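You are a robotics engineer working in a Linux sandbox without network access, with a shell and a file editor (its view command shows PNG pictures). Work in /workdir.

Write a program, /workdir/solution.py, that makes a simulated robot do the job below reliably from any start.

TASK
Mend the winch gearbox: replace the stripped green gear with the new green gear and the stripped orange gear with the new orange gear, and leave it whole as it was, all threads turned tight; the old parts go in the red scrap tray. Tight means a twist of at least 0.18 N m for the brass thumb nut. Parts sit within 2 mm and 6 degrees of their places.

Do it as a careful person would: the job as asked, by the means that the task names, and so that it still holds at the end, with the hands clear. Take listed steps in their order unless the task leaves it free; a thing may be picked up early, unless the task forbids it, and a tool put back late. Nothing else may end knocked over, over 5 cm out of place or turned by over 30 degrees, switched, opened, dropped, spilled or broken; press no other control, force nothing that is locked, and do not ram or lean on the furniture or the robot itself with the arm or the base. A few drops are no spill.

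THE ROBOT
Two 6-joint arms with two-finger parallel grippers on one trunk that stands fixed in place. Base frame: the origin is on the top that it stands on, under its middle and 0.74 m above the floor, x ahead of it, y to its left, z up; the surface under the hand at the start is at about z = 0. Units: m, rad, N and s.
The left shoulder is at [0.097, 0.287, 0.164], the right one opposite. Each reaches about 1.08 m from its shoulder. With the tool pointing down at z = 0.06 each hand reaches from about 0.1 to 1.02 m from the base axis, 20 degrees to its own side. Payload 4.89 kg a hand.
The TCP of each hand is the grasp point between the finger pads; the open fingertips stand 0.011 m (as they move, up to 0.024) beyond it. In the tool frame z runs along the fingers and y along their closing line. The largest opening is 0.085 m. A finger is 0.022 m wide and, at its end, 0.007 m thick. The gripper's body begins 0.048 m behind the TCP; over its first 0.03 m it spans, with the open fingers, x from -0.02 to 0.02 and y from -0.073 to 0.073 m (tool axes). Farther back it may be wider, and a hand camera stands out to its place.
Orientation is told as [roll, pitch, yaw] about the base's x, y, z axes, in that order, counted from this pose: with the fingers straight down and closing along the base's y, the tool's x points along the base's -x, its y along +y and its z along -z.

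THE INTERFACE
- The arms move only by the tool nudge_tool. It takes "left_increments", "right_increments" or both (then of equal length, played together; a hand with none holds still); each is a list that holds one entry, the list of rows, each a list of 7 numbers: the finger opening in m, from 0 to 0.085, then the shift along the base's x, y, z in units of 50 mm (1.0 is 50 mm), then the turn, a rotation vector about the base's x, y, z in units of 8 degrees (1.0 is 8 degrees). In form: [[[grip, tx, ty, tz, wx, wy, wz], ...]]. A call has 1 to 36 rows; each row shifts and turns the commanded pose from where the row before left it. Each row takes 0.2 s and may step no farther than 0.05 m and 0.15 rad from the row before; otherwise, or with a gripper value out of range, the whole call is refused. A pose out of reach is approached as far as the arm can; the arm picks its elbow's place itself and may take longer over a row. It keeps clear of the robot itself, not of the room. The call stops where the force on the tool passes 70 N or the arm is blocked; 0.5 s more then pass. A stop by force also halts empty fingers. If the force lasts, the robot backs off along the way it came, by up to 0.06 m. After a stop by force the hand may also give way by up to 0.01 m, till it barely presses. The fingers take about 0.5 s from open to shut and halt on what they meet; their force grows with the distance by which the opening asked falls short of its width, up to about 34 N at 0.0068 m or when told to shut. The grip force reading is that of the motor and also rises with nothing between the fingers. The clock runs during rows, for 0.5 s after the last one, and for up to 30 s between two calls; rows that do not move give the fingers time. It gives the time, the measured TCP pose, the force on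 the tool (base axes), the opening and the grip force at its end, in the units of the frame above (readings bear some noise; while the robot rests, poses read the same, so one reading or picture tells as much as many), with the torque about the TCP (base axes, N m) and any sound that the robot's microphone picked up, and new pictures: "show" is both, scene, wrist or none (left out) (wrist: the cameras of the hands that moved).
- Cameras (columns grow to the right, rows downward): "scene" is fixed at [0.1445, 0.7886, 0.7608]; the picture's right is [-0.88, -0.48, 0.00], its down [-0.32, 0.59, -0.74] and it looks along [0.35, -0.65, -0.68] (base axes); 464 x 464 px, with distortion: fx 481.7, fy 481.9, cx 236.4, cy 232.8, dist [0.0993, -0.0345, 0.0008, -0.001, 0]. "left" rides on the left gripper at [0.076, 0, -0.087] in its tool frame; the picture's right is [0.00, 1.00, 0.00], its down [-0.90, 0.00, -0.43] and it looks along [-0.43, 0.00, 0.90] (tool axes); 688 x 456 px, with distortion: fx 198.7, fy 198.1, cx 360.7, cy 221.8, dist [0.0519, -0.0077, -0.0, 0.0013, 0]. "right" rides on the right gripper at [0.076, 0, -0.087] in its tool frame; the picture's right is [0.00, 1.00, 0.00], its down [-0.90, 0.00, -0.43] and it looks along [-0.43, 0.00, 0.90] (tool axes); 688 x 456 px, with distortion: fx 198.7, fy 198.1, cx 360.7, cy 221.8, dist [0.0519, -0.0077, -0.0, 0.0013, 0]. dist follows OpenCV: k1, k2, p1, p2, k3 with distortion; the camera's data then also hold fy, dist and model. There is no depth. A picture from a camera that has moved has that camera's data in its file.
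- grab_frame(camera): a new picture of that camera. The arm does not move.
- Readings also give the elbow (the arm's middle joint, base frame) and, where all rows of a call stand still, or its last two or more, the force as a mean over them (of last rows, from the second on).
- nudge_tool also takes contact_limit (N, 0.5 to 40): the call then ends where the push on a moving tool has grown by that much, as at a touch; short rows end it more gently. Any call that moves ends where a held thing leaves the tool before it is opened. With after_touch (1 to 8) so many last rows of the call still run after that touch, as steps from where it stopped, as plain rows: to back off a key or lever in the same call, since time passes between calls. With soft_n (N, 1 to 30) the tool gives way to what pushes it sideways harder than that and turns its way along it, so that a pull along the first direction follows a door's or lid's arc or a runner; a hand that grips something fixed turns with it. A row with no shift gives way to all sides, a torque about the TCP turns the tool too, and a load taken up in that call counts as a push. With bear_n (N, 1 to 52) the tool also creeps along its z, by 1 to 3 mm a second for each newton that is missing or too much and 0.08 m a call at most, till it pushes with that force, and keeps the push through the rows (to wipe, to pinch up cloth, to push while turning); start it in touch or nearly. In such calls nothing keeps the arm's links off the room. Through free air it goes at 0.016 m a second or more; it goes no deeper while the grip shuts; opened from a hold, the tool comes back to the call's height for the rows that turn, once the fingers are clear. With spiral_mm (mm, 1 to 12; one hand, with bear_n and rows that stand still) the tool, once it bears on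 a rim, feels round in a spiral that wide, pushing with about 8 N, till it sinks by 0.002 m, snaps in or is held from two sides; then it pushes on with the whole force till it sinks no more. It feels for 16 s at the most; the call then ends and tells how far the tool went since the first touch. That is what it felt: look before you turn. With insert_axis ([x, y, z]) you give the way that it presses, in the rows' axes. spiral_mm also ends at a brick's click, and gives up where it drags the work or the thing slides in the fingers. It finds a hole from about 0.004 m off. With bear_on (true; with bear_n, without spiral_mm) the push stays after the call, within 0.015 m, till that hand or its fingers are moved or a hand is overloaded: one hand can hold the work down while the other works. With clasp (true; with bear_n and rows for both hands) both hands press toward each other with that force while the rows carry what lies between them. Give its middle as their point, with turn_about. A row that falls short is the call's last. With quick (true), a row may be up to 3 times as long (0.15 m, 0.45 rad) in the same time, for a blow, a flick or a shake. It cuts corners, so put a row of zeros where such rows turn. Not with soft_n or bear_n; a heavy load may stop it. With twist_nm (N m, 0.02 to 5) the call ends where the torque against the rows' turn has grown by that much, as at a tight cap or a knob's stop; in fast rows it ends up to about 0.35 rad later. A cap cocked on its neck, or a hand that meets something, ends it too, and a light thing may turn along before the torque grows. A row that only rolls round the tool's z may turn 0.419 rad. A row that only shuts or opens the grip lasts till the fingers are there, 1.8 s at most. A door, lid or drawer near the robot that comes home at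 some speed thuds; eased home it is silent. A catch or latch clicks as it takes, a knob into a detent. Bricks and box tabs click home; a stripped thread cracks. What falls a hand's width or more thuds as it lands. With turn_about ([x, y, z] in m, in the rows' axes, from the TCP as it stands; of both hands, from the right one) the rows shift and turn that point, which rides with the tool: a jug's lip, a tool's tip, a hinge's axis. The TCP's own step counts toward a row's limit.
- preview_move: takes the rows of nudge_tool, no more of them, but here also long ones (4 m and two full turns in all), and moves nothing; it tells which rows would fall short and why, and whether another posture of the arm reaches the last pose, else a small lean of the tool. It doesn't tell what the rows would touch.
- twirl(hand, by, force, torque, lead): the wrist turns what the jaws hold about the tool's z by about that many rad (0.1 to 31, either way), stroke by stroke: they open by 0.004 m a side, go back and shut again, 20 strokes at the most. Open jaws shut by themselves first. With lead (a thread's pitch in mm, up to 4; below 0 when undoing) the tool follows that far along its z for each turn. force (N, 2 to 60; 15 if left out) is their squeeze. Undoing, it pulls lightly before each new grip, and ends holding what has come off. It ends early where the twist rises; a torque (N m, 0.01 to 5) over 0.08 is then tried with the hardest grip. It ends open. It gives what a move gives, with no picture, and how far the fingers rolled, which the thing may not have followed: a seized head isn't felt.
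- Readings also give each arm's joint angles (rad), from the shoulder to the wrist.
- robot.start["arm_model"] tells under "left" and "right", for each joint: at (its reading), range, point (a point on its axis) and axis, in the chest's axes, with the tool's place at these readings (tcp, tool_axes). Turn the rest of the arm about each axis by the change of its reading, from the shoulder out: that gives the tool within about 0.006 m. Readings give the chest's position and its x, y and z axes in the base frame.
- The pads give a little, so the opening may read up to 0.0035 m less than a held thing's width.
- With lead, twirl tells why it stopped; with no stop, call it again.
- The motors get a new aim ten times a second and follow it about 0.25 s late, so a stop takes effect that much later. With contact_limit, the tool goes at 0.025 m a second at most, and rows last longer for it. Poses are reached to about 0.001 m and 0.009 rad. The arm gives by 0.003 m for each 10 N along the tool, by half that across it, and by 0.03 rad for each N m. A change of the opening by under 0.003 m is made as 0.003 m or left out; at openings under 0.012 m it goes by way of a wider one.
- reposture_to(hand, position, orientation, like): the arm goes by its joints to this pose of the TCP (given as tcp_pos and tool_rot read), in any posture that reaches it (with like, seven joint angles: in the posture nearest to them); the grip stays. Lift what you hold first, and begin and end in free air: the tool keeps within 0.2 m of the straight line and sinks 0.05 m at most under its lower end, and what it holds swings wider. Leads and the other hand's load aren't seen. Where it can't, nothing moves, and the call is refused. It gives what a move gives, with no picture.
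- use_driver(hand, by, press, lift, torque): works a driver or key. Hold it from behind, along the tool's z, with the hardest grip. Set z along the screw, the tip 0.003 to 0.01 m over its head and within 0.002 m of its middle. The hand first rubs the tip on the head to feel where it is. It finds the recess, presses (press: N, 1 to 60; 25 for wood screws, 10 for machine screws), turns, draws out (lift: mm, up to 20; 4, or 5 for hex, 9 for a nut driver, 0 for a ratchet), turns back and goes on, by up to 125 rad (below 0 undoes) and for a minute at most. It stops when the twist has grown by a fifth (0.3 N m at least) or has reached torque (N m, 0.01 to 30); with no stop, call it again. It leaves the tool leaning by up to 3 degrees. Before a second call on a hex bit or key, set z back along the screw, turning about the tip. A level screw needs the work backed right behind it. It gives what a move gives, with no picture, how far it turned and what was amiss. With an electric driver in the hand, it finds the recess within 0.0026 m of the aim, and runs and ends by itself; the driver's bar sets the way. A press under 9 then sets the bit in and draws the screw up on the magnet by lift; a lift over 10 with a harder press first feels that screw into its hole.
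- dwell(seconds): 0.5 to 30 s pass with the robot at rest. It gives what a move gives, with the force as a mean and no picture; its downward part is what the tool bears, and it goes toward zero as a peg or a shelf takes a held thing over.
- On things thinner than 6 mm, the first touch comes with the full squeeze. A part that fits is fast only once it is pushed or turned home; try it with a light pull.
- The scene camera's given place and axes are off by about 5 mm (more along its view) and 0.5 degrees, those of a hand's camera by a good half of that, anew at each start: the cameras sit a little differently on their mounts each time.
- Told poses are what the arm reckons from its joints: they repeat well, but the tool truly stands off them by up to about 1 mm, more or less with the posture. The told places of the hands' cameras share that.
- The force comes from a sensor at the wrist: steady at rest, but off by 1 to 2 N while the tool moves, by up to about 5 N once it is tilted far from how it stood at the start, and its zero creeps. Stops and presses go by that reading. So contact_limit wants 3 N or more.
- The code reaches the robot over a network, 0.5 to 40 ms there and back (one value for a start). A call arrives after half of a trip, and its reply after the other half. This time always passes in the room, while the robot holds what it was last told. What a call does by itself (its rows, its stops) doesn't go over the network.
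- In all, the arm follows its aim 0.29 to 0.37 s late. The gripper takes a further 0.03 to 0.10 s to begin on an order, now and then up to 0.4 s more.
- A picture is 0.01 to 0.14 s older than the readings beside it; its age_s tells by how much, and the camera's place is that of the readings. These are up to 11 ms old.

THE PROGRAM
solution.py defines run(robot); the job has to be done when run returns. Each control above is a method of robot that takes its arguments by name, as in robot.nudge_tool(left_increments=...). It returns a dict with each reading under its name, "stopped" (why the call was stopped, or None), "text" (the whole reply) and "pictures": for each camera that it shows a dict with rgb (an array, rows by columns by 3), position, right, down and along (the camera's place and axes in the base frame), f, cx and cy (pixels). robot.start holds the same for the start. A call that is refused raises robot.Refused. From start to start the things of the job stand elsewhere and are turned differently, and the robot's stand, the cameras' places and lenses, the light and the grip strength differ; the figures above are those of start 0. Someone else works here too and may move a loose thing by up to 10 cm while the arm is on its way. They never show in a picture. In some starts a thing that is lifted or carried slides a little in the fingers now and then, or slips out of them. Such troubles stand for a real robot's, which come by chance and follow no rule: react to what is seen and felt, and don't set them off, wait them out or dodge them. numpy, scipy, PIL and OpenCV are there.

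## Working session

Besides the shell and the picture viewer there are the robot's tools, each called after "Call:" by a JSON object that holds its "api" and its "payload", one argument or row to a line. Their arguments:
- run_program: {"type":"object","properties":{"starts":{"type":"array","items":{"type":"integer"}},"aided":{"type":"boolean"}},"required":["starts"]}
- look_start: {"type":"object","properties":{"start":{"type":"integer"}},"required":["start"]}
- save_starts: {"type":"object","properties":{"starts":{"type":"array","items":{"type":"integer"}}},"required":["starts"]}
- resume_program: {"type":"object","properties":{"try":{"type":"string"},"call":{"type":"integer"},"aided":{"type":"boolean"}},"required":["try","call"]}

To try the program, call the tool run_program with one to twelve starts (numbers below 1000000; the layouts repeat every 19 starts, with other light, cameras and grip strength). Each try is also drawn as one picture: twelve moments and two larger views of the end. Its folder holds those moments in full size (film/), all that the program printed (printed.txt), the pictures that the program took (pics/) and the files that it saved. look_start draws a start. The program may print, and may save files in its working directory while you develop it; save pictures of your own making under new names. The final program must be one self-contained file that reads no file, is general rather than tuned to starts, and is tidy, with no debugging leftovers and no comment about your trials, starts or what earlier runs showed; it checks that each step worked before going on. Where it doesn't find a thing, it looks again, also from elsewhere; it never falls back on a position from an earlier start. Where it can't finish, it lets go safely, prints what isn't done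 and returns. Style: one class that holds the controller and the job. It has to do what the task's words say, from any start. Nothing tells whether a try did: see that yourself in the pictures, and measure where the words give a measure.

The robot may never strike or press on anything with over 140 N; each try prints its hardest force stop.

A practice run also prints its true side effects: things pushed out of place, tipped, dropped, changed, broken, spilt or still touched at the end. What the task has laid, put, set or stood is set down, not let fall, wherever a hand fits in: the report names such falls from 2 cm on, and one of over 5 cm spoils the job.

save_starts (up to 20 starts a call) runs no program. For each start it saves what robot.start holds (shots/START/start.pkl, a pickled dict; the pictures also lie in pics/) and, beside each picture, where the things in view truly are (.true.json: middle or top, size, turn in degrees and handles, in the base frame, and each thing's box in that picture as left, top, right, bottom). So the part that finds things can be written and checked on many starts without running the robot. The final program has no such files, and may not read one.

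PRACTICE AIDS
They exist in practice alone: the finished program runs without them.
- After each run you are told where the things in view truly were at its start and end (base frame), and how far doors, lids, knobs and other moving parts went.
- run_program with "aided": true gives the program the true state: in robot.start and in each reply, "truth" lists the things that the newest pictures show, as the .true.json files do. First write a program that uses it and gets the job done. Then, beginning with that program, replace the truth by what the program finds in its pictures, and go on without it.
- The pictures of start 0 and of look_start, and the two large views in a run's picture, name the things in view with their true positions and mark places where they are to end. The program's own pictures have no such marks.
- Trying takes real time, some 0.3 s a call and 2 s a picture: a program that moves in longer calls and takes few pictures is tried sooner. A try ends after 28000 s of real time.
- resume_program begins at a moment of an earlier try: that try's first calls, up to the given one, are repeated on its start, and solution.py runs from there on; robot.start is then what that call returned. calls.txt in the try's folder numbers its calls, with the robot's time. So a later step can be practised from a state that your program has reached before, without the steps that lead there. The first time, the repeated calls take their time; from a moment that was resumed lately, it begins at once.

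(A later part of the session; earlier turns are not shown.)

```bash
cd /workdir; d=$(ls -d runs/* | tail -1); grep -E "^ t=|>>|  T |target|^[0-9]" $d/printed.txt | cut -c1-200; ls $d
```

```text
 t=298.8 r [0.3303, -0.0046, 0.1019] [0.035, 0.004, 1.534] F [0.2, 0.1, -0.4] M [-0.02, 0.02, 0.0] op 0.0384 0.1 q [0.71, 0.166, 0.0, 2.053, 2.19, 1.55, -0.824]  
     >> fingers rolled : -6.283
     >> strokes : 6
     T brass thumb nut [0.33, 0.174, 0.078] -90.0 0 [0.071, 0.086]
     T brass thumb nut [0.33, -0.005, 0.084] -116.0 0 [0.077, 0.092]
16.585068464279175
 t=343.0 r [0.3298, -0.0056, 0.1064] [0.026, -0.002, 1.498] F [0.3, -1.2, -0.8] M [0.18, 0.04, -0.02] op 0.026 33.7 q [0.709, 0.152, 0.0, 2.058, 2.192, 1.552, -0.789] STOP:it has come off its thread a
     >> fingers rolled : -6.283
     >> strokes : 5
     T brass thumb nut [0.33, 0.174, 0.078] -90.0 0 [0.071, 0.086]
     T brass thumb nut [0.33, -0.005, 0.089] -113.0 0 [0.081, 0.096]
31.6807804107666
 t=345.1 r [0.3303, -0.0052, 0.1405] [0.002, 0.002, 1.567] F [-0.1, -0.2, -1.8] M [0.04, -0.01, -0.04] op 0.026 20.6 q [0.719, 0.101, 0.0, 2.018, 2.117, 1.571, -0.848]  
     T brass thumb nut [0.33, 0.174, 0.078] -90.0 0 [0.071, 0.086]
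     T brass thumb nut [0.331, -0.004, 0.123] -110.0 1 [0.115, 0.131]
 t=346.0 r [0.3595, -0.0304, 0.1399] [0.002, 0.002, 1.576] F [-0.4, -0.4, -0.5] M [0.05, -0.06, -0.01] op 0.026 20.7 q [0.639, 0.093, 0.0, 2.028, 2.119, 1.571, -0.937]  
     T brass thumb nut [0.33, 0.174, 0.078] -90.0 0 [0.071, 0.086]
     T brass thumb nut [0.36, -0.03, 0.122] -109.0 1 [0.115, 0.13]
target [0.36, -0.03, 0.13]
 t=346.9 r [0.3601, -0.0301, 0.1303] [-0.007, -0.002, 1.568] F [-0.1, -0.8, -0.7] M [0.12, -0.02, -0.01] op 0.026 20.2 q [0.641, 0.105, 0.0, 2.047, 2.159, 1.573, -0.929]  
 t=347.7 r [0.3601, -0.03, 0.1301] [0.002, 0.002, 1.567] F [0.0, -0.4, -0.6] M [0.09, -0.01, -0.02] op 0.026 20.5 q [0.639, 0.108, 0.0, 2.042, 2.147, 1.571, -0.929]  
 t=348.6 r [0.3602, -0.0301, 0.13] [0.005, -0.007, 1.576] F [-0.5, -0.7, -0.5] M [0.12, -0.08, -0.02] op 0.026 20.9 q [0.634, 0.106, 0.0, 2.044, 2.15, 1.562, -0.942]  
 t=349.5 r [0.3602, -0.0301, 0.1298] [0.0, 0.004, 1.567] F [0.0, -0.2, -0.6] M [0.04, 0.01, -0.02] op 0.026 21.4 q [0.639, 0.108, 0.0, 2.042, 2.149, 1.573, -0.929]  
target [0.361, -0.03, 0.13]
 t=350.3 r [0.3611, -0.0299, 0.1303] [-0.005, 0.0, 1.574] F [0.1, -0.2, -0.8] M [0.04, 0.0, -0.02] op 0.026 21.3 q [0.641, 0.106, 0.0, 2.044, 2.155, 1.574, -0.934]  
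 t=351.2 r [0.3611, -0.0299, 0.1301] [-0.005, 0.0, 1.574] F [0.0, -0.3, -0.7] M [0.05, 0.0, -0.02] op 0.026 21.0 q [0.641, 0.108, 0.0, 2.044, 2.155, 1.574, -0.934]  
 t=352.1 r [0.3609, -0.0299, 0.1298] [0.007, -0.004, 1.566] F [-0.4, -1.3, -1.0] M [0.2, -0.07, -0.02] op 0.026 20.9 q [0.635, 0.108, 0.0, 2.04, 2.147, 1.564, -0.932]  
 t=352.9 r [0.3604, -0.0301, 0.1295] [0.002, 0.004, 1.574] F [-0.3, -0.6, -0.6] M [0.09, -0.04, -0.02] op 0.026 21.6 q [0.641, 0.11, 0.0, 2.039, 2.145, 1.573, -0.934]  
target [0.361, -0.029, 0.13]
 t=353.8 r [0.3615, -0.0293, 0.1305] [-0.005, 0.0, 1.566] F [-0.5, -0.7, -1.3] M [0.11, -0.07, -0.02] op 0.026 20.6 q [0.641, 0.108, 0.0, 2.042, 2.154, 1.574, -0.927]  
 t=354.6 r [0.361, -0.0285, 0.13] [0.007, -0.002, 1.575] F [0.4, -0.6, -1.0] M [0.1, 0.03, -0.02] op 0.026 20.5 q [0.637, 0.112, 0.0, 2.035, 2.143, 1.564, -0.937]  
 t=355.5 r [0.3614, -0.0293, 0.13] [-0.007, 0.002, 1.574] F [-0.3, -0.1, -0.7] M [0.03, -0.06, -0.02] op 0.026 21.1 q [0.642, 0.11, 0.0, 2.042, 2.155, 1.576, -0.932]  
 t=356.4 r [0.36, -0.0288, 0.1297] [0.006, -0.002, 1.566] F [-0.2, -0.1, -1.1] M [0.03, -0.04, -0.03] op 0.026 21.0 q [0.639, 0.11, 0.0, 2.039, 2.147, 1.566, -0.927]  
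target [0.34, -0.02, 0.14]
 t=357.2 r [0.3401, -0.0203, 0.1402] [-0.007, 0.002, 1.574] F [0.5, -0.6, -0.7] M [0.1, 0.07, -0.02] op 0.026 20.8 q [0.684, 0.082, 0.0, 2.04, 2.128, 1.578, -0.89]  
 t=358.1 r [0.3402, -0.0203, 0.14] [0.005, -0.002, 1.574] F [0.6, -0.9, -1.2] M [0.14, 0.08, -0.03] op 0.026 20.4 q [0.679, 0.084, 0.0, 2.037, 2.119, 1.566, -0.895]  
 t=359.0 r [0.34, -0.0195, 0.1398] [0.005, -0.002, 1.566] F [0.7, -0.7, -0.8] M [0.1, 0.1, -0.03] op 0.026 21.0 q [0.681, 0.086, 0.0, 2.037, 2.119, 1.566, -0.885]  
 t=359.8 r [0.3398, -0.0195, 0.1397] [-0.007, 0.002, 1.565] F [0.1, -0.3, -0.4] M [0.05, 0.0, -0.03] op 0.026 21.0 q [0.686, 0.084, 0.0, 2.04, 2.129, 1.576, -0.88]  
calls.txt
f001_right_tw.pkl
f002_right_tw.pkl
f003_right_up.pkl
f004_right_up.pkl
film
film.png
pics
printed.txt
solution.py
```

```bash
cd /workdir; cat > dev/base.py <<'EOF'
import numpy as np, cv2, pickle, time
from scipy.spatial.transform import Rotation as Rot
R0=np.diag([-1.,1,-1])
def rpy2R(r): return Rot.from_euler('xyz',r).as_matrix()@R0
class X:
    def __init__(s,robot):
        s.r=robot; s.last=robot.start; s.grip={'left':0.085,'right':0.085}; s.n=0; s.cp={}; s.cR={}
        if 'left_tcp_pos' not in s.last: s.last=robot.dwell(seconds=0.5)
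        for h in s.grip:
            s.grip[h]=min(0.085,max(0,s.last[h+'_opening'])); s.sync(h)
            if s.last[h+'_grasp_force']>5: s.grip[h]=0.0
    def sync(s,h): s.cp[h]=s.pos(h); s.cR[h]=s.rot(h)
    def pos(s,h): return np.array(s.last[h+'_tcp_pos'])
    def rot(s,h): return rpy2R(s.last[h+'_tool_rot'])
    def rows(s,h,p,R,g=None,v=0.045,w=0.14):
        g=s.grip[h] if g is None else g
        d=np.array(p)-s.cp[h]; rv=Rot.from_matrix(R@s.cR[h].T).as_rotvec()
        n=int(max(1,np.ceil(np.linalg.norm(d)/v),np.ceil(np.linalg.norm(rv)/w)))
        return [[g,*(d/n/0.05),*(np.degrees(rv/n)/8)] for _ in range(n)]
    def nudge(s,h,rows,**k):
        s.grip[h]=rows[-1][0]
        for i in range(0,len(rows),36):
            rr=np.array(rows[i:i+36],float)
            s.last=s.r.nudge_tool(**{h+'_increments':[rr.tolist()]},**k)
            s.rep(h); s.extra()
            d=rr[:,1:4].sum(0)*0.05
            if s.last['stopped'] or 'bear_n' in k:
                if np.linalg.norm(d)>1e-6 and 'bear_n' not in k and 'twist_nm' not in k:
                    u=d/np.linalg.norm(d); s.cp[h]=s.cp[h]+u*(u@(s.pos(h)-s.cp[h]))
                else: s.sync(h)
                if s.last['stopped']: break
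            else:
                s.cp[h]=s.cp[h]+d
                for r in rr: s.cR[h]=Rot.from_rotvec(np.radians(r[4:]*8)).as_matrix()@s.cR[h]
        return s.last
    def rep(s,h):
        l=s.last
        print(' t=%.1f'%l['clock'],h[0],l[h+'_tcp_pos'],l[h+'_tool_rot'],'F',l[h+'_contact_force'],'M',l[h+'_moment'],'op',l[h+'_opening'],l[h+'_grasp_force'],'STOP:'+str(l['stopped'])[:110] if l['stopped'] else '')
    def go(s,h,p,rpy=(0,0,0),g=None,v=0.045,w=0.14,**k):
        return s.nudge(h,s.rows(h,p,rpy2R(np.radians(rpy)),g,v,w),**k)
    def by(s,h,d,yaw=0,g=None,v=0.045,w=0.14,**k):
        return s.nudge(h,s.rows(h,s.cp[h]+d,Rot.from_euler('z',yaw,degrees=True).as_matrix()@s.cR[h],g,v,w),**k)
    def setgrip(s,h,g): return s.nudge(h,[[g,0,0,0,0,0,0]])
    def pic(s,c,tag=''):
        r=s.r.grab_frame(camera=c); s.n+=1
        d={k:v for k,v in r.items()}
        d['state']={k:v for k,v in s.last.items() if k!='pictures'}
        pickle.dump(d,open('f%03d_%s_%s.pkl'%(s.n,c,tag),'wb'))
        return r
    def call(s,name,h,**k):
        s.last=getattr(s.r,name)(**k); s.rep(h); s.extra(); return s.last
    def extra(s):
        for k,v in s.last.items():
            if not (k.startswith('left_') or k.startswith('right_') or k.startswith('chest') or k.startswith('stopped') or k in('text','clock','pictures','truth','stopped') or 'joints allow' in k): print('     >>',k,':',v)
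    def tr(s,r,*names):
        for t in r.get('truth',[]):
            if any(n in t['name'] for n in names): print('     T',t['name'],t.get('centre'),t.get('yaw'),t.get('tilt'),t.get('foot_top_z'))
    def strokes(s,h,n,deg,gc=0.02,go=0.031,lead=0.001,**k):
        m=int(np.ceil(abs(deg)/23.9)); rows=[]
        for i in range(n):
            rows+=[[gc,0,0,0,0,0,0]]+[[gc,0,0,lead*deg/360/m/0.05,0,0,deg/m/8]]*m+[[go,0,0,0,0,0,0]]+[[go,0,0,0,0,0,-deg/m/8]]*m
        return s.nudge(h,rows,**k)
EOF
cat dev/base.py > solution.py; cat >> solution.py <<'EOF'
def run(robot):
    x=X(robot); h='right'
    x.go('left',[0.5,0.6,0.38])
    x.go(h,[0.33,0.0,0.37])
    for (y,park) in ((0.174,[0.2,0.05]),(-0.005,[0.2,-0.02])):
        x.go(h,[0.33,y,0.15],(0,0,40),g=0.034)
        x.go(h,[0.33,y,0.0975],(0,0,40),v=0.01)
        x.tr(x.pic(h,'pre'),'nut')
        x.setgrip(h,0.0)
        for i in range(10): x.by(h,[0,0,0],2)
        x.tr(x.pic(h,'pre'),'nut')
        x.setgrip(h,0.031); x.by(h,[0,0,0],-20)
        for i in range(8):
            x.strokes(h,3,100)
            x.tr(x.pic(h,'s'),'nut')
        x.by(h,[0,0,0],50,w=0.4)
        x.setgrip(h,0.02)
        x.by(h,[0,0,0.012],v=0.001,contact_limit=6)
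        x.tr(x.pic(h,'up'),'nut')
        x.go(h,[0.33,y,0.14],(0,0,90))
        x.go(h,park+[0.14],(0,0,90))
        x.go(h,park+[0.035],(0,0,90),v=0.03)
        x.go(h,park+[0.02],(0,0,90),v=0.002,contact_limit=4)
        x.setgrip(h,0.04)
        x.go(h,park+[0.14],(0,0,90))
    x.go(h,[0.33,0.133,0.14],(0,0,90),g=0.03)
    x.tr(x.pic(h,'bar'),'bar')
    x.go(h,[0.33,0.133,0.0975],(0,0,90),v=0.01)
    x.tr(x.pic(h,'bar'),'bar')
    x.setgrip(h,0.0)
    x.tr(x.pic(h,'bar'),'bar')
    for i in range(5): x.by(h,[0,0,0.004],v=0.002,contact_limit=10)
    x.tr(x.pic(h,'bar'),'bar')
    x.go(h,[0.33,0.133,0.14],(0,0,90))
    x.tr(x.pic(h,'bar'),'bar')
EOF
```

```text
(no output)
```

Call:
{"api": "run_program", "payload": {
  "starts": [0],
  "aided": true
}}

```text
start 0: the program ran to its end; ended at 232 s after 102 calls; force stops 1, the hardest at 70 N; side effects: gb lid is still touched; picture: runs/005_start0/film.png
truly, at the start (base frame, m): bearing bar middle [0.33, 0.084, 0.076], turned -90.0 degrees; green gear middle [0.217, 0.138, 0.017], turned -49.0 degrees; orange gear middle [0.426, 0.102, 0.013], turned 177.0 degrees; blue gear middle [0.33, 0.035, 0.057], turned -90.0 degrees; brass thumb nut middle [0.33, 0.174, 0.078], turned -90.0 degrees; brass thumb nut middle [0.33, -0.005, 0.078], turned -90.0 degrees; stripped green gear middle [0.332, 0.108, 0.048], turned -90.0 degrees; stripped orange gear middle [0.332, 0.072, 0.053], turned -90.0 degrees; red scrap tray inside top [0.31, -0.2, 0.004], turned -90.0 degrees; gearbox leaflet middle [0.611, 0.098, 0.133], turned -94.0 degrees
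truly, at the end (base frame, m): bearing bar middle [0.33, 0.085, 0.081], turned -90.0 degrees; green gear middle [0.217, 0.138, 0.017], turned -49.0 degrees; orange gear middle [0.426, 0.102, 0.013], turned 177.0 degrees; blue gear middle [0.33, 0.035, 0.057], turned -90.0 degrees; brass thumb nut middle [0.33, 0.174, 0.084], turned -165.0 degrees; brass thumb nut middle [0.33, -0.005, 0.084], turned 179.0 degrees; stripped green gear middle [0.332, 0.108, 0.048], turned -90.0 degrees; stripped orange gear middle [0.332, 0.072, 0.053], turned -90.0 degrees; red scrap tray inside top [0.31, -0.2, 0.004], turned -90.0 degrees; gearbox leaflet middle [0.611, 0.098, 0.133], turned -94.0 degrees; red scrap tray middle [0.31, -0.2, 0.015], turned -90.0 degrees
.1, -0.3, -0.5] M [0.06, -0.01, -0.02] op 0.0189 0.1 
 t=215.2 r [0.2003, -0.0201, 0.0352] [-0.004, 0.002, 1.568] F [0.6, -0.1, -0.8] M [0.01, 0.1, 0.01] op 0.0189 0.0 
 t=217.4 r [0.1999, -0.02, 0.0239] [-0.004, 0.002, 1.568] F [0.5, -0.2, 1.0] M [0.07, 0.06, -0.01] op 0.0189 0.1 STOP:stopped in row 8 (right hand): the force on the tool changed by as much as was asked; the commanded pose now l
 t=218.5 r [0.1999, -0.0201, 0.0239] [-0.004, 0.002, 1.568] F [0.1, 0.0, 0.5] M [0.0, 0.02, -0.01] op 0.0399 0.0 
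 t=219.8 r [0.2003, -0.0209, 0.1398] [-0.005, 0.0, 1.568] F [-0.2, -0.2, -0.2] M [0.0, -0.01, -0.03] op 0.0399 0.0 
 t=221.4 r [0.3308, 0.133, 0.1402] [-0.002, 0.003, 1.568] F [0.5, -0.3, -0.2] M [0.05, 0.04, -0.01] op 0.0299 0.0 
     T bearing bar [0.33, 0.084, 0.076] -90.0 0 [0.066, 0.086]
 t=223.1 r [0.3312, 0.1329, 0.0975] [-0.005, 0.0, 1.568] F [-1.0, 0.1, 0.2] M [-0.01, -0.14, 0.0] op 0.0299 0.1 
     T bearing bar [0.33, 0.084, 0.076] -90.0 0 [0.066, 0.086]
 t=224.2 r [0.3302, 0.1323, 0.0973] [-0.005, -0.002, 1.567] F [-1.0, -0.7, 0.4] M [0.2, -0.04, 0.02] op 0.0121 33.3 
     T bearing bar [0.331, 0.084, 0.076] -90.0 0 [0.066, 0.086]
 t=225.5 r [0.3301, 0.1326, 0.1011] [-0.003, -0.002, 1.567] F [-0.2, -0.6, -1.1] M [0.1, 0.07, 0.01] op 0.0121 33.7 
 t=226.8 r [0.3301, 0.1326, 0.1034] [-0.005, -0.002, 1.567] F [0.2, 0.7, -7.2] M [0.11, -0.09, 0.01] op 0.0121 33.6 
 t=228.2 r [0.3301, 0.1329, 0.1034] [-0.005, -0.002, 1.569] F [-1.4, -0.1, -2.5] M [0.02, 0.01, 0.04] op 0.0121 34.0 STOP:stopped in row 3 (right hand): the force on the tool changed by as much as was asked; the commanded pose now l
 t=229.7 r [0.3301, 0.1329, 0.1033] [-0.005, -0.002, 1.568] F [-0.7, -0.5, -1.9] M [0.05, -0.02, 0.01] op 0.0121 33.9 STOP:stopped in row 3 (right hand): the force on the tool changed by as much as was asked; the commanded pose now l
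 t=231.3 r [0.3301, 0.1329, 0.1033] [-0.005, 0.0, 1.569] F [-1.0, -0.8, -3.1] M [0.03, 0.05, 0.04] op 0.0121 34.0 STOP:stopped in row 3 (right hand): the force on the tool changed by as much as was asked; the commanded pose now l
     T bearing bar [0.331, 0.085, 0.081] -90.0 0 [0.071, 0.092]
 t=232.3 r [0.3299, 0.1328, 0.1125] [-0.005, -0.002, 1.569] F [-1.2, -2.2, -0.1] M [0.12, 0.03, 0.02] op 0.0121 34.7 STOP:stopped in row 1 (right hand): the force on the tool passed its limit at 70 N (the readings are from after the
     >> stops so far : 1, the hardest at 70 N
     T bearing bar [0.33, 0.085, 0.081] -90.0 0 [0.071, 0.092]
```

```bash
cd /workdir; d=$(ls -d runs/* | tail -1); cat $d/printed.txt | cut -c1-170 | awk '/T brass/{printf "%s", substr($0,22); n++; if(n%2==0)print ""; next}{print}' | head -120
```

```text
 t=1.7 l [0.4995, 0.5993, 0.38] [-0.003, -0.002, 0.0] F [-0.2, -1.0, 0.2] M [0.17, -0.04, 0.01] op 0.0852 0.1 
 t=3.6 r [0.3297, -0.0005, 0.37] [-0.002, -0.001, 0.0] F [0.1, 0.1, -0.6] M [-0.01, 0.01, 0.0] op 0.0852 0.0 
 t=5.8 r [0.3299, 0.1744, 0.1501] [-0.002, 0.002, 0.698] F [-0.7, -0.6, -0.4] M [0.08, -0.1, -0.01] op 0.0343 0.1 
 t=7.7 r [0.3298, 0.1744, 0.0984] [-0.002, 0.002, 0.696] F [-0.4, -0.9, -0.3] M [0.12, -0.05, 0.0] op 0.0343 0.1 
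t [0.33, 0.174, 0.078] -90.0 0 [0.071, 0.086]t [0.33, -0.005, 0.078] -90.0 0 [0.071, 0.086]
 t=8.8 r [0.3297, 0.1744, 0.0987] [-0.002, 0.002, 0.696] F [-0.2, -0.7, 0.4] M [0.11, 0.03, 0.01] op 0.026 33.9 
 t=9.6 r [0.3297, 0.1744, 0.0987] [-0.002, 0.002, 0.731] F [-0.6, -0.1, 2.8] M [-0.05, 0.01, -0.05] op 0.026 33.8 
 t=10.5 r [0.3297, 0.1744, 0.0987] [-0.002, 0.002, 0.765] F [0.0, -0.6, 2.7] M [0.02, 0.08, -0.05] op 0.026 34.5 
 t=11.4 r [0.3297, 0.1745, 0.0987] [-0.002, 0.002, 0.8] F [0.0, -0.7, 2.8] M [0.04, 0.06, -0.05] op 0.026 33.7 
 t=12.2 r [0.3297, 0.1745, 0.0987] [-0.002, 0.002, 0.836] F [-0.5, -0.7, 2.4] M [0.04, 0.0, -0.04] op 0.026 33.7 
 t=13.1 r [0.3297, 0.1745, 0.0987] [0.0, 0.002, 0.869] F [-0.5, -0.3, 3.1] M [-0.01, 0.0, -0.04] op 0.026 33.7 
 t=14.0 r [0.3296, 0.1745, 0.0987] [0.0, 0.002, 0.904] F [-0.8, -0.5, 3.5] M [0.03, -0.03, -0.03] op 0.026 34.2 
 t=14.8 r [0.3296, 0.1745, 0.0987] [0.0, 0.002, 0.939] F [-0.6, -0.1, 2.9] M [-0.03, -0.01, -0.03] op 0.026 33.4 
 t=15.7 r [0.3296, 0.1745, 0.0987] [0.0, 0.002, 0.974] F [0.0, -1.1, 3.1] M [0.1, 0.06, -0.03] op 0.026 34.2 
 t=16.6 r [0.3296, 0.1745, 0.0987] [0.0, 0.002, 1.011] F [-0.8, -0.5, 3.2] M [0.01, -0.02, -0.02] op 0.026 33.9 
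 t=17.4 r [0.3296, 0.1745, 0.0987] [0.0, 0.002, 1.044] F [-0.4, -0.7, 2.5] M [0.03, 0.0, -0.03] op 0.026 33.8 
t [0.33, 0.174, 0.078] -70.0 0 [0.071, 0.086]t [0.33, -0.005, 0.078] -90.0 0 [0.071, 0.086]
 t=18.5 r [0.3297, 0.1747, 0.0978] [0.0, 0.001, 1.045] F [-0.2, -0.3, 0.5] M [0.04, -0.04, 0.01] op 0.0308 0.1 
 t=19.8 r [0.3297, 0.1747, 0.0979] [-0.002, 0.002, 0.7] F [0.0, 0.2, 0.5] M [-0.02, 0.01, 0.0] op 0.0308 0.0 
 t=29.4 r [0.3304, 0.174, 0.0999] [-0.003, 0.002, 0.695] F [0.0, -0.9, -0.3] M [0.13, 0.0, -0.01] op 0.0308 0.1 
t [0.33, 0.174, 0.079] 175.0 0 [0.072, 0.087]t [0.33, -0.005, 0.078] -90.0 0 [0.071, 0.086]
 t=39.3 r [0.3306, 0.1742, 0.1011] [-0.004, 0.0, 0.691] F [0.2, -0.7, 0.0] M [0.1, 0.02, -0.01] op 0.0308 0.0 
t [0.33, 0.174, 0.08] 71.0 0 [0.072, 0.087]t [0.33, -0.005, 0.078] -90.0 0 [0.071, 0.086]
 t=49.3 r [0.3304, 0.1741, 0.1021] [-0.002, -0.002, 0.696] F [0.2, -0.3, -0.2] M [0.03, 0.02, -0.02] op 0.0308 0.0 
t [0.33, 0.174, 0.081] -32.0 0 [0.073, 0.088]t [0.33, -0.005, 0.078] -90.0 0 [0.071, 0.086]
 t=59.6 r [0.3305, 0.1745, 0.1035] [-0.002, 0.0, 0.694] F [0.3, 0.0, 0.1] M [-0.01, 0.04, -0.02] op 0.0313 0.0 
t [0.33, 0.174, 0.081] -129.0 0 [0.074, 0.089]t [0.33, -0.005, 0.078] -90.0 0 [0.071, 0.086]
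 t=69.5 r [0.3306, 0.1743, 0.1054] [-0.004, -0.002, 0.691] F [0.7, 0.1, -1.0] M [-0.01, 0.09, -0.02] op 0.0308 0.1 
t [0.33, 0.174, 0.082] 135.0 0 [0.075, 0.09]t [0.33, -0.005, 0.078] -90.0 0 [0.071, 0.086]
 t=79.4 r [0.3303, 0.1744, 0.1069] [-0.005, -0.002, 0.696] F [-0.5, -0.4, 0.2] M [0.06, -0.06, 0.0] op 0.0316 0.0 
t [0.33, 0.174, 0.083] 38.0 0 [0.075, 0.09]t [0.33, -0.005, 0.078] -90.0 0 [0.071, 0.086]
 t=89.3 r [0.3306, 0.1743, 0.1082] [0.001, 0.0, 0.694] F [0.0, -0.4, -0.3] M [0.05, 0.01, 0.0] op 0.0316 0.1 
t [0.33, 0.174, 0.083] -52.0 0 [0.076, 0.091]t [0.33, -0.005, 0.078] -90.0 0 [0.071, 0.086]
 t=98.9 r [0.3304, 0.1745, 0.1101] [0.0, 0.002, 0.697] F [0.4, -0.3, -0.1] M [0.04, 0.06, -0.01] op 0.0313 0.1 
t [0.33, 0.174, 0.084] -164.0 0 [0.077, 0.092]t [0.33, -0.005, 0.078] -90.0 0 [0.071, 0.086]
 t=100.2 r [0.3304, 0.1744, 0.1099] [0.004, 0.002, 1.569] F [-0.1, 0.4, 0.0] M [-0.06, -0.01, 0.0] op 0.0313 0.0 
 t=102.0 r [0.3295, 0.1741, 0.1103] [0.004, 0.0, 1.571] F [-2.6, -1.9, 1.1] M [-0.05, 0.19, -0.04] op 0.026 19.6 
 t=103.4 r [0.3295, 0.1741, 0.1103] [0.004, 0.0, 1.571] F [-0.6, -0.5, 0.1] M [-0.03, 0.09, -0.01] op 0.026 20.5 STOP:stopped in row 5 (right hand): the force on the tool
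t [0.33, 0.174, 0.084] -164.0 0 [0.077, 0.092]t [0.33, -0.005, 0.078] -90.0 0 [0.071, 0.086]
 t=104.4 r [0.3303, 0.1738, 0.14] [-0.004, 0.002, 1.571] F [-0.1, 0.1, -0.6] M [-0.01, -0.01, -0.03] op 0.016 0.2 STOP:stopped in row 1 (right hand): the held thing left 
 t=105.9 r [0.2004, 0.0497, 0.14] [-0.005, -0.003, 1.571] F [0.8, -0.2, -0.1] M [0.04, 0.11, -0.01] op 0.0201 0.0 
 t=107.4 r [0.1999, 0.05, 0.0349] [-0.002, 0.002, 1.571] F [-0.5, 0.2, -0.3] M [-0.03, -0.07, 0.01] op 0.0201 0.1 
 t=109.5 r [0.2001, 0.0499, 0.0238] [-0.002, 0.0, 1.571] F [0.1, -0.7, 0.6] M [0.09, 0.03, 0.0] op 0.0201 0.1 STOP:stopped in row 8 (right hand): the force on the tool ch
 t=110.6 r [0.2001, 0.0499, 0.0238] [-0.002, 0.0, 1.571] F [0.1, -0.5, 0.1] M [0.06, 0.03, 0.01] op 0.0399 0.0 
 t=111.8 r [0.2005, 0.0501, 0.1395] [-0.004, 0.0, 1.571] F [0.4, -0.1, 0.2] M [0.01, 0.05, -0.02] op 0.0399 0.1 
 t=113.9 r [0.3304, -0.0059, 0.1495] [-0.003, 0.005, 0.7] F [0.2, -0.1, 0.1] M [-0.01, 0.02, -0.01] op 0.034 0.1 
 t=115.8 r [0.3302, -0.0052, 0.0975] [-0.005, 0.005, 0.7] F [0.3, 0.0, -0.1] M [0.01, 0.03, -0.01] op 0.034 0.1 
t [0.33, 0.174, 0.084] -164.0 0 [0.077, 0.092]t [0.33, -0.005, 0.078] -90.0 0 [0.071, 0.086]
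 t=116.8 r [0.3297, -0.0047, 0.0976] [-0.002, 0.005, 0.702] F [-1.6, 2.0, 0.8] M [0.05, 0.04, 0.0] op 0.026 34.1 
 t=117.7 r [0.3297, -0.0047, 0.0976] [-0.002, 0.005, 0.733] F [-1.4, 3.3, 0.3] M [0.02, 0.05, -0.06] op 0.026 33.8 
 t=118.6 r [0.3297, -0.0047, 0.0976] [-0.002, 0.005, 0.768] F [-1.6, 3.7, 0.0] M [-0.01, 0.04, -0.04] op 0.026 32.9 
 t=119.5 r [0.3297, -0.0047, 0.0976] [-0.004, 0.004, 0.803] F [-2.0, 3.2, -0.3] M [-0.01, -0.01, -0.04] op 0.026 33.8 
 t=120.3 r [0.3295, -0.0049, 0.0975] [-0.005, 0.004, 0.836] F [-2.2, 3.5, 0.0] M [-0.05, -0.04, -0.04] op 0.026 33.6 
 t=121.2 r [0.3295, -0.0049, 0.0975] [-0.007, 0.002, 0.871] F [-2.1, 3.3, -0.5] M [-0.01, -0.01, -0.03] op 0.026 33.6 
 t=122.0 r [0.3294, -0.0049, 0.0975] [-0.007, 0.0, 0.907] F [-2.6, 3.2, 0.0] M [-0.01, -0.02, -0.04] op 0.026 33.5 
 t=122.9 r [0.3294, -0.0049, 0.0975] [-0.008, 0.0, 0.941] F [-1.8, 2.7, -0.2] M [0.06, 0.09, -0.04] op 0.026 33.9 
 t=123.8 r [0.3295, -0.0049, 0.0975] [-0.007, 0.004, 0.977] F [-1.9, 2.7, 0.3] M [0.13, -0.06, -0.04] op 0.026 33.3 
 t=124.6 r [0.3295, -0.0049, 0.0975] [-0.007, 0.004, 1.016] F [-2.4, 2.3, 0.0] M [0.14, -0.03, -0.05] op 0.026 34.2 
 t=125.5 r [0.3294, -0.0049, 0.0975] [-0.007, 0.002, 1.046] F [-2.2, 3.4, -0.2] M [-0.02, 0.05, -0.04] op 0.026 33.6 
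t [0.33, 0.174, 0.084] -164.0 0 [0.077, 0.092]t [0.33, -0.005, 0.078] -70.0 0 [0.071, 0.086]
 t=126.6 r [0.3299, -0.0055, 0.0978] [-0.009, 0.002, 1.047] F [0.3, -0.2, 0.3] M [0.02, 0.04, -0.01] op 0.0308 0.2 
 t=127.8 r [0.3298, -0.0054, 0.0978] [-0.007, 0.0, 0.698] F [0.8, -0.4, -0.5] M [0.05, 0.11, -0.02] op 0.0308 0.0 
 t=137.8 r [0.3305, -0.0051, 0.0989] [-0.007, 0.0, 0.7] F [0.5, 0.0, 0.1] M [0.0, 0.06, -0.02] op 0.0316 0.0 
t [0.33, 0.174, 0.084] -164.0 0 [0.077, 0.092]t [0.33, -0.005, 0.079] -177.0 0 [0.072, 0.087]
 t=147.8 r [0.3301, -0.0052, 0.1002] [-0.004, 0.004, 0.696] F [0.0, -1.0, -0.4] M [0.12, 0.0, -0.03] op 0.0313 0.0 
t [0.33, 0.174, 0.084] -164.0 0 [0.077, 0.092]t [0.33, -0.005, 0.08] 81.0 0 [0.072, 0.087]
 t=157.7 r [0.3301, -0.0054, 0.1018] [-0.005, 0.0, 0.695] F [0.5, -1.1, -0.5] M [0.14, 0.08, 0.0] op 0.0316 0.1 
t [0.33, 0.174, 0.084] -164.0 0 [0.077, 0.092]t [0.33, -0.005, 0.081] -19.0 0 [0.073, 0.088]
 t=167.8 r [0.3306, -0.0049, 0.1033] [-0.007, 0.002, 0.694] F [0.5, -0.8, -0.1] M [0.1, 0.07, -0.01] op 0.0316 0.0 
t [0.33, 0.174, 0.084] -164.0 0 [0.077, 0.092]t [0.33, -0.005, 0.081] -115.0 0 [0.074, 0.089]
 t=177.7 r [0.3308, -0.0052, 0.1047] [-0.007, 0.003, 0.696] F [0.8, 0.1, -0.4] M [-0.03, 0.11, -0.02] op 0.0308 0.1 
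t [0.33, 0.174, 0.084] -164.0 0 [0.077, 0.092]t [0.33, -0.005, 0.082] 157.0 0 [0.075, 0.09]
 t=187.6 r [0.3309, -0.0054, 0.1061] [-0.005, 0.0, 0.695] F [0.0, -1.0, 0.2] M [0.13, 0.0, 0.0] op 0.0313 0.1 
t [0.33, 0.174, 0.084] -164.0 0 [0.077, 0.092]t [0.33, -0.005, 0.083] 48.0 0 [0.075, 0.09]
 t=197.4 r [0.3306, -0.0052, 0.1076] [-0.005, 0.002, 0.696] F [0.5, -0.1, -0.5] M [0.0, 0.07, -0.01] op 0.0308 0.1 
t [0.33, 0.174, 0.084] -164.0 0 [0.077, 0.092]t [0.33, -0.005, 0.083] -61.0 0 [0.076, 0.091]
 t=207.3 r [0.3305, -0.0054, 0.1092] [-0.002, -0.002, 0.696] F [0.0, -0.6, -0.7] M [0.07, 0.01, -0.02] op 0.0316 0.1 
t [0.33, 0.174, 0.084] -164.0 0 [0.077, 0.092]t [0.33, -0.005, 0.084] -171.0 0 [0.077, 0.092]
 t=208.6 r [0.3305, -0.0054, 0.1092] [-0.004, 0.0, 1.574] F [0.1, 0.1, -0.3] M [-0.03, 0.02, -0.01] op 0.0316 0.2 
 t=210.3 r [0.3297, -0.005, 0.1093] [0.0, 0.005, 1.576] F [-3.4, 1.1, 0.7] M [0.15, 0.13, -0.02] op 0.0257 19.8 
 t=211.7 r [0.3297, -0.0049, 0.1093] [0.0, 0.005, 1.576] F [0.2, -0.4, -0.1] M [0.1, 0.03, -0.02] op 0.0257 20.1 STOP:stopped in row 4 (right hand): the force on the tool
t [0.33, 0.174, 0.084] -164.0 0 [0.077, 0.092]t [0.33, -0.005, 0.084] -172.0 0 [0.077, 0.092]
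 t=212.5 r [0.3306, -0.0053, 0.1398] [-0.004, 0.0, 1.567] F [-0.3, 0.1, -0.6] M [-0.01, -0.05, -0.02] op 0.0189 0.0 STOP:stopped in row 1 (right hand): the held thing lef
 t=213.8 r [0.2002, -0.0202, 0.1403] [-0.009, 0.0, 1.567] F [-0.1, -0.3, -0.5] M [0.06, -0.01, -0.02] op 0.0189 0.1 
 t=215.2 r [0.2003, -0.0201, 0.0352] [-0.004, 0.002, 1.568] F [0.6, -0.1, -0.8] M [0.01, 0.1, 0.01] op 0.0189 0.0 
 t=217.4 r [0.1999, -0.02, 0.0239] [-0.004, 0.002, 1.568] F [0.5, -0.2, 1.0] M [0.07, 0.06, -0.01] op 0.0189 0.1 STOP:stopped in row 8 (right hand): the force on the tool
 t=218.5 r [0.1999, -0.0201, 0.0239] [-0.004, 0.002, 1.568] F [0.1, 0.0, 0.5] M [0.0, 0.02, -0.01] op 0.0399 0.0 
 t=219.8 r [0.2003, -0.0209, 0.1398] [-0.005, 0.0, 1.568] F [-0.2, -0.2, -0.2] M [0.0, -0.01, -0.03] op 0.0399 0.0 
 t=221.4 r [0.3308, 0.133, 0.1402] [-0.002, 0.003, 1.568] F [0.5, -0.3, -0.2] M [0.05, 0.04, -0.01] op 0.0299 0.0 
     T bearing bar [0.33, 0.084, 0.076] -90.0 0 [0.066, 0.086]
 t=223.1 r [0.3312, 0.1329, 0.0975] [-0.005, 0.0, 1.568] F [-1.0, 0.1, 0.2] M [-0.01, -0.14, 0.0] op 0.0299 0.1 
     T bearing bar [0.33, 0.084, 0.076] -90.0 0 [0.066, 0.086]
 t=224.2 r [0.3302, 0.1323, 0.0973] [-0.005, -0.002, 1.567] F [-1.0, -0.7, 0.4] M [0.2, -0.04, 0.02] op 0.0121 33.3 
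     T bearing bar [0.331, 0.084, 0.076] -90.0 0 [0.066, 0.086]
 t=225.5 r [0.3301, 0.1326, 0.1011] [-0.003, -0.002, 1.567] F [-0.2, -0.6, -1.1] M [0.1, 0.07, 0.01] op 0.0121 33.7 
 t=226.8 r [0.3301, 0.1326, 0.1034] [-0.005, -0.002, 1.567] F [0.2, 0.7, -7.2] M [0.11, -0.09, 0.01] op 0.0121 33.6 
 t=228.2 r [0.3301, 0.1329, 0.1034] [-0.005, -0.002, 1.569] F [-1.4, -0.1, -2.5] M [0.02, 0.01, 0.04] op 0.0121 34.0 STOP:stopped in row 3 (right hand): the force on the 
 t=229.7 r [0.3301, 0.1329, 0.1033] [-0.005, -0.002, 1.568] F [-0.7, -0.5, -1.9] M [0.05, -0.02, 0.01] op 0.0121 33.9 STOP:stopped in row 3 (right hand): the force on the
 t=231.3 r [0.3301, 0.1329, 0.1033] [-0.005, 0.0, 1.569] F [-1.0, -0.8, -3.1] M [0.03, 0.05, 0.04] op 0.0121 34.0 STOP:stopped in row 3 (right hand): the force on the too
     T bearing bar [0.331, 0.085, 0.081] -90.0 0 [0.071, 0.092]
 t=232.3 r [0.3299, 0.1328, 0.1125] [-0.005, -0.002, 1.569] F [-1.2, -2.2, -0.1] M [0.12, 0.03, 0.02] op 0.0121 34.7 STOP:stopped in row 1 (right hand): the force on the 
     >> stops so far : 1, the hardest at 70 N
     T bearing bar [0.33, 0.085, 0.081] -90.0 0 [0.071, 0.092]
```

```bash
cd /workdir; sed -i "s/+\[\[go,0,0,0,0,0,0\]\]+\[\[go/+[[gc,0,0,0,0,0,0]]*k.pop('wait',0)+[[go,0,0,0,0,0,0]]+[[go/" dev/base.py; sed -i "s/m=int(np.ceil(abs(deg)\/23.9)); rows=\[\]/m=int(np.ceil(abs(deg)\/23.9)); rows=[]; wait=k.pop('wait',0)/; s/\*k.pop('wait',0)/*wait/" dev/base.py; cat dev/base.py > solution.py; cat >> solution.py <<'EOF'
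def run(robot):
    x=X(robot); h='right'
    x.go('left',[0.5,0.6,0.38])
    x.go(h,[0.33,0.0,0.37])
    for (y,park,wait) in ((0.174,[0.2,0.05],1),(-0.005,[0.2,-0.02],2)):
        x.go(h,[0.33,y,0.15],(0,0,40),g=0.034)
        x.go(h,[0.33,y,0.0975],(0,0,40),v=0.01)
        for i in range(11):
            x.strokes(h,2,100,wait=wait)
            x.tr(x.pic(h,'s'),'nut') if i in (0,1,9,10) else 0
            x.sync(h); x.go(h,[0.33,y,0.0975+(i+1)*0.00055],(0,0,40))
        for k in range(8):
            x.setgrip(h,0.02)
            x.by(h,[0,0,0.0003],90,w=0.4)
            r=x.by(h,[0,0,0.010],v=0.001,contact_limit=6)
            x.tr(x.pic(h,'up'),'nut')
            if not r['stopped']: break
            x.setgrip(h,0.031); x.sync(h); x.go(h,[0.33,y,0.1035],(0,0,40),w=0.14)
        else: return
        x.by(h,[0,0,0.025])
        x.go(h,park+[0.14],(0,0,90))
        x.go(h,park+[0.035],(0,0,90),v=0.03)
        x.go(h,park+[0.02],(0,0,90),v=0.002,contact_limit=4)
        x.setgrip(h,0.04)
        x.go(h,park+[0.14],(0,0,90))
    x.go(h,[0.33,0.133,0.14],(0,0,90),g=0.03)
    x.tr(x.pic(h,'bar'),'bar')
    x.go(h,[0.33,0.133,0.0975],(0,0,90),v=0.01)
    x.tr(x.pic(h,'bar'),'bar')
    x.setgrip(h,0.0)
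    x.tr(x.pic(h,'bar'),'bar')
    for i in range(5):
        if x.by(h,[0,0,0.004],v=0.002,contact_limit=10)['stopped']: return
    x.tr(x.pic(h,'bar'),'bar')
    x.go(h,[0.33,0.133,0.14],(0,0,90))
    x.tr(x.pic(h,'bar'),'bar')
    x.go(h,[0.41,-0.04,0.14],(0,0,90))
    x.tr(x.pic(h,'bar'),'bar')
    x.go(h,[0.41,-0.04,0.04],(0,0,90),v=0.03)
    x.go(h,[0.41,-0.04,0.02],(0,0,90),v=0.002,contact_limit=4)
    x.setgrip(h,0.04)
    x.go(h,[0.41,-0.04,0.14],(0,0,90),g=0.085)
    x.tr(x.pic(h,'bardown'),'bar')
    for p,r in (([0.33,0.084,0.11],(0,0,90)),([0.33,0.15,0.11],(0,0,90)),([0.33,0.084,0.11],(0,0,0)),([0.27,0.084,0.11],(0,-40,0)),([0.33,0.03,0.11],(0,0,-90))):
        x.go(h,p,r); x.pic(h,'open')
    x.go(h,[0.33,0.035,0.12],(0,0,0));x.go(h,[0.33,0.035,0.12],(0,0,90))
EOF
```

```text
(no output)
```

Call:
{"api": "run_program", "payload": {
  "starts": [0],
  "aided": true
}}

```text
start 0: the program ran to its end; ended at 254 s after 111 calls; force stops 0; side effects: none; picture: runs/006_start0/film.png
truly, at the start (base frame, m): bearing bar middle [0.33, 0.084, 0.076], turned -90.0 degrees; green gear middle [0.217, 0.138, 0.017], turned -49.0 degrees; orange gear middle [0.426, 0.102, 0.013], turned 177.0 degrees; blue gear middle [0.33, 0.035, 0.057], turned -90.0 degrees; brass thumb nut middle [0.33, 0.174, 0.078], turned -90.0 degrees; brass thumb nut middle [0.33, -0.005, 0.078], turned -90.0 degrees; stripped green gear middle [0.332, 0.108, 0.048], turned -90.0 degrees; stripped orange gear middle [0.332, 0.072, 0.053], turned -90.0 degrees; red scrap tray inside top [0.31, -0.2, 0.004], turned -90.0 degrees; gearbox leaflet middle [0.611, 0.098, 0.133], turned -94.0 degrees
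truly, at the end (base frame, m): bearing bar middle [0.411, -0.088, 0.01], turned -90.0 degrees; green gear middle [0.217, 0.138, 0.017], turned -49.0 degrees; orange gear middle [0.426, 0.102, 0.013], turned 177.0 degrees; blue gear middle [0.33, 0.035, 0.057], turned -90.0 degrees; brass thumb nut middle [0.201, 0.05, 0.008], turned -38.0 degrees; brass thumb nut middle [0.2, -0.021, 0.008], turned -1.0 degrees; stripped green gear middle [0.332, 0.108, 0.048], turned -90.0 degrees; stripped orange gear middle [0.332, 0.072, 0.053], turned -90.0 degrees; red scrap tray middle [0.31, -0.2, 0.015], turned -90.0 degrees; gearbox leaflet middle [0.611, 0.098, 0.133], turned -94.0 degrees
0.0121 33.4 
     T bearing bar [0.331, 0.084, 0.076] -90.0 0 [0.066, 0.086]
 t=223.8 r [0.3301, 0.1324, 0.101] [0.003, 0.0, 1.575] F [-0.2, -0.2, -1.6] M [0.06, -0.04, -0.02] op 0.0121 33.7 
 t=225.0 r [0.3302, 0.1324, 0.105] [0.003, 0.0, 1.575] F [0.0, -0.2, -1.4] M [0.06, -0.01, -0.03] op 0.0121 33.4 
 t=226.3 r [0.3301, 0.1325, 0.1089] [0.003, 0.0, 1.575] F [0.0, -0.8, -1.6] M [0.16, 0.0, -0.03] op 0.0121 33.9 
 t=227.6 r [0.3299, 0.1324, 0.113] [0.003, 0.0, 1.575] F [-0.2, -0.8, -1.2] M [0.16, -0.04, -0.02] op 0.0121 33.2 
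 t=228.8 r [0.33, 0.1328, 0.1173] [0.003, 0.0, 1.575] F [-0.3, -0.2, -1.3] M [0.06, -0.04, -0.02] op 0.0121 33.9 
     T bearing bar [0.331, 0.085, 0.096] -90.0 0 [0.085, 0.106]
 t=229.7 r [0.3301, 0.1326, 0.1395] [0.003, 0.0, 1.575] F [-0.1, 0.2, -1.0] M [0.02, -0.01, -0.02] op 0.0121 33.5 
     T bearing bar [0.331, 0.085, 0.118] -90.0 0 [0.108, 0.128]
 t=231.4 r [0.4098, -0.0409, 0.1395] [0.003, 0.0, 1.575] F [0.1, 0.0, -1.0] M [0.03, 0.01, -0.01] op 0.0121 33.3 
     T bearing bar [0.41, -0.089, 0.118] -90.0 0 [0.108, 0.128]
 t=232.9 r [0.4099, -0.0409, 0.0393] [0.003, 0.0, 1.575] F [0.5, -0.3, -0.6] M [0.08, 0.08, -0.01] op 0.0121 33.5 
 t=234.7 r [0.4105, -0.0403, 0.0316] [0.003, 0.0, 1.575] F [0.1, -0.3, 0.9] M [0.17, 0.01, -0.01] op 0.0121 33.1 STOP:stopped in row 7 (right hand): the force on the tool changed by as much as was asked; the commanded pose now l
 t=235.8 r [0.4105, -0.0403, 0.0316] [0.003, 0.0, 1.575] F [0.0, -0.4, 0.6] M [0.07, 0.0, 0.0] op 0.0399 0.0 
 t=237.1 r [0.4098, -0.0406, 0.1402] [0.003, 0.0, 1.575] F [0.2, -0.1, -0.5] M [0.01, 0.02, -0.03] op 0.0852 0.1 
     T bearing bar [0.411, -0.088, 0.01] -90.0 0 [0.0, 0.02]
 t=238.6 r [0.33, 0.0841, 0.1098] [0.003, 0.004, 1.575] F [-0.2, -0.6, -0.3] M [0.1, -0.03, -0.02] op 0.0852 0.0 
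 t=239.7 r [0.3298, 0.1493, 0.1098] [0.005, 0.004, 1.575] F [0.0, -0.3, -0.6] M [0.04, -0.03, -0.01] op 0.0852 0.1 
 t=242.7 r [0.3302, 0.0833, 0.1097] [0.002, -0.002, 0.0] F [0.1, -0.1, -0.1] M [0.02, 0.02, -0.01] op 0.0852 0.0 
 t=244.4 r [0.2698, 0.0837, 0.1103] [0.0, -0.697, 0.002] F [-1.2, -0.3, -0.8] M [0.06, -0.25, 0.03] op 0.0852 0.0 
 t=247.7 r [0.33, 0.0292, 0.1101] [0.007, 0.0, -1.566] F [0.1, -0.3, -0.7] M [0.04, 0.01, -0.01] op 0.0852 0.1 
 t=250.8 r [0.3296, 0.0336, 0.1196] [0.002, 0.002, 0.007] F [0.2, -0.3, -0.4] M [0.05, 0.03, -0.03] op 0.0852 0.0 
 t=253.9 r [0.3298, 0.0338, 0.1195] [0.005, 0.002, 1.573] F [-0.2, -0.6, 0.1] M [0.08, -0.03, -0.02] op 0.0852 0.1
```

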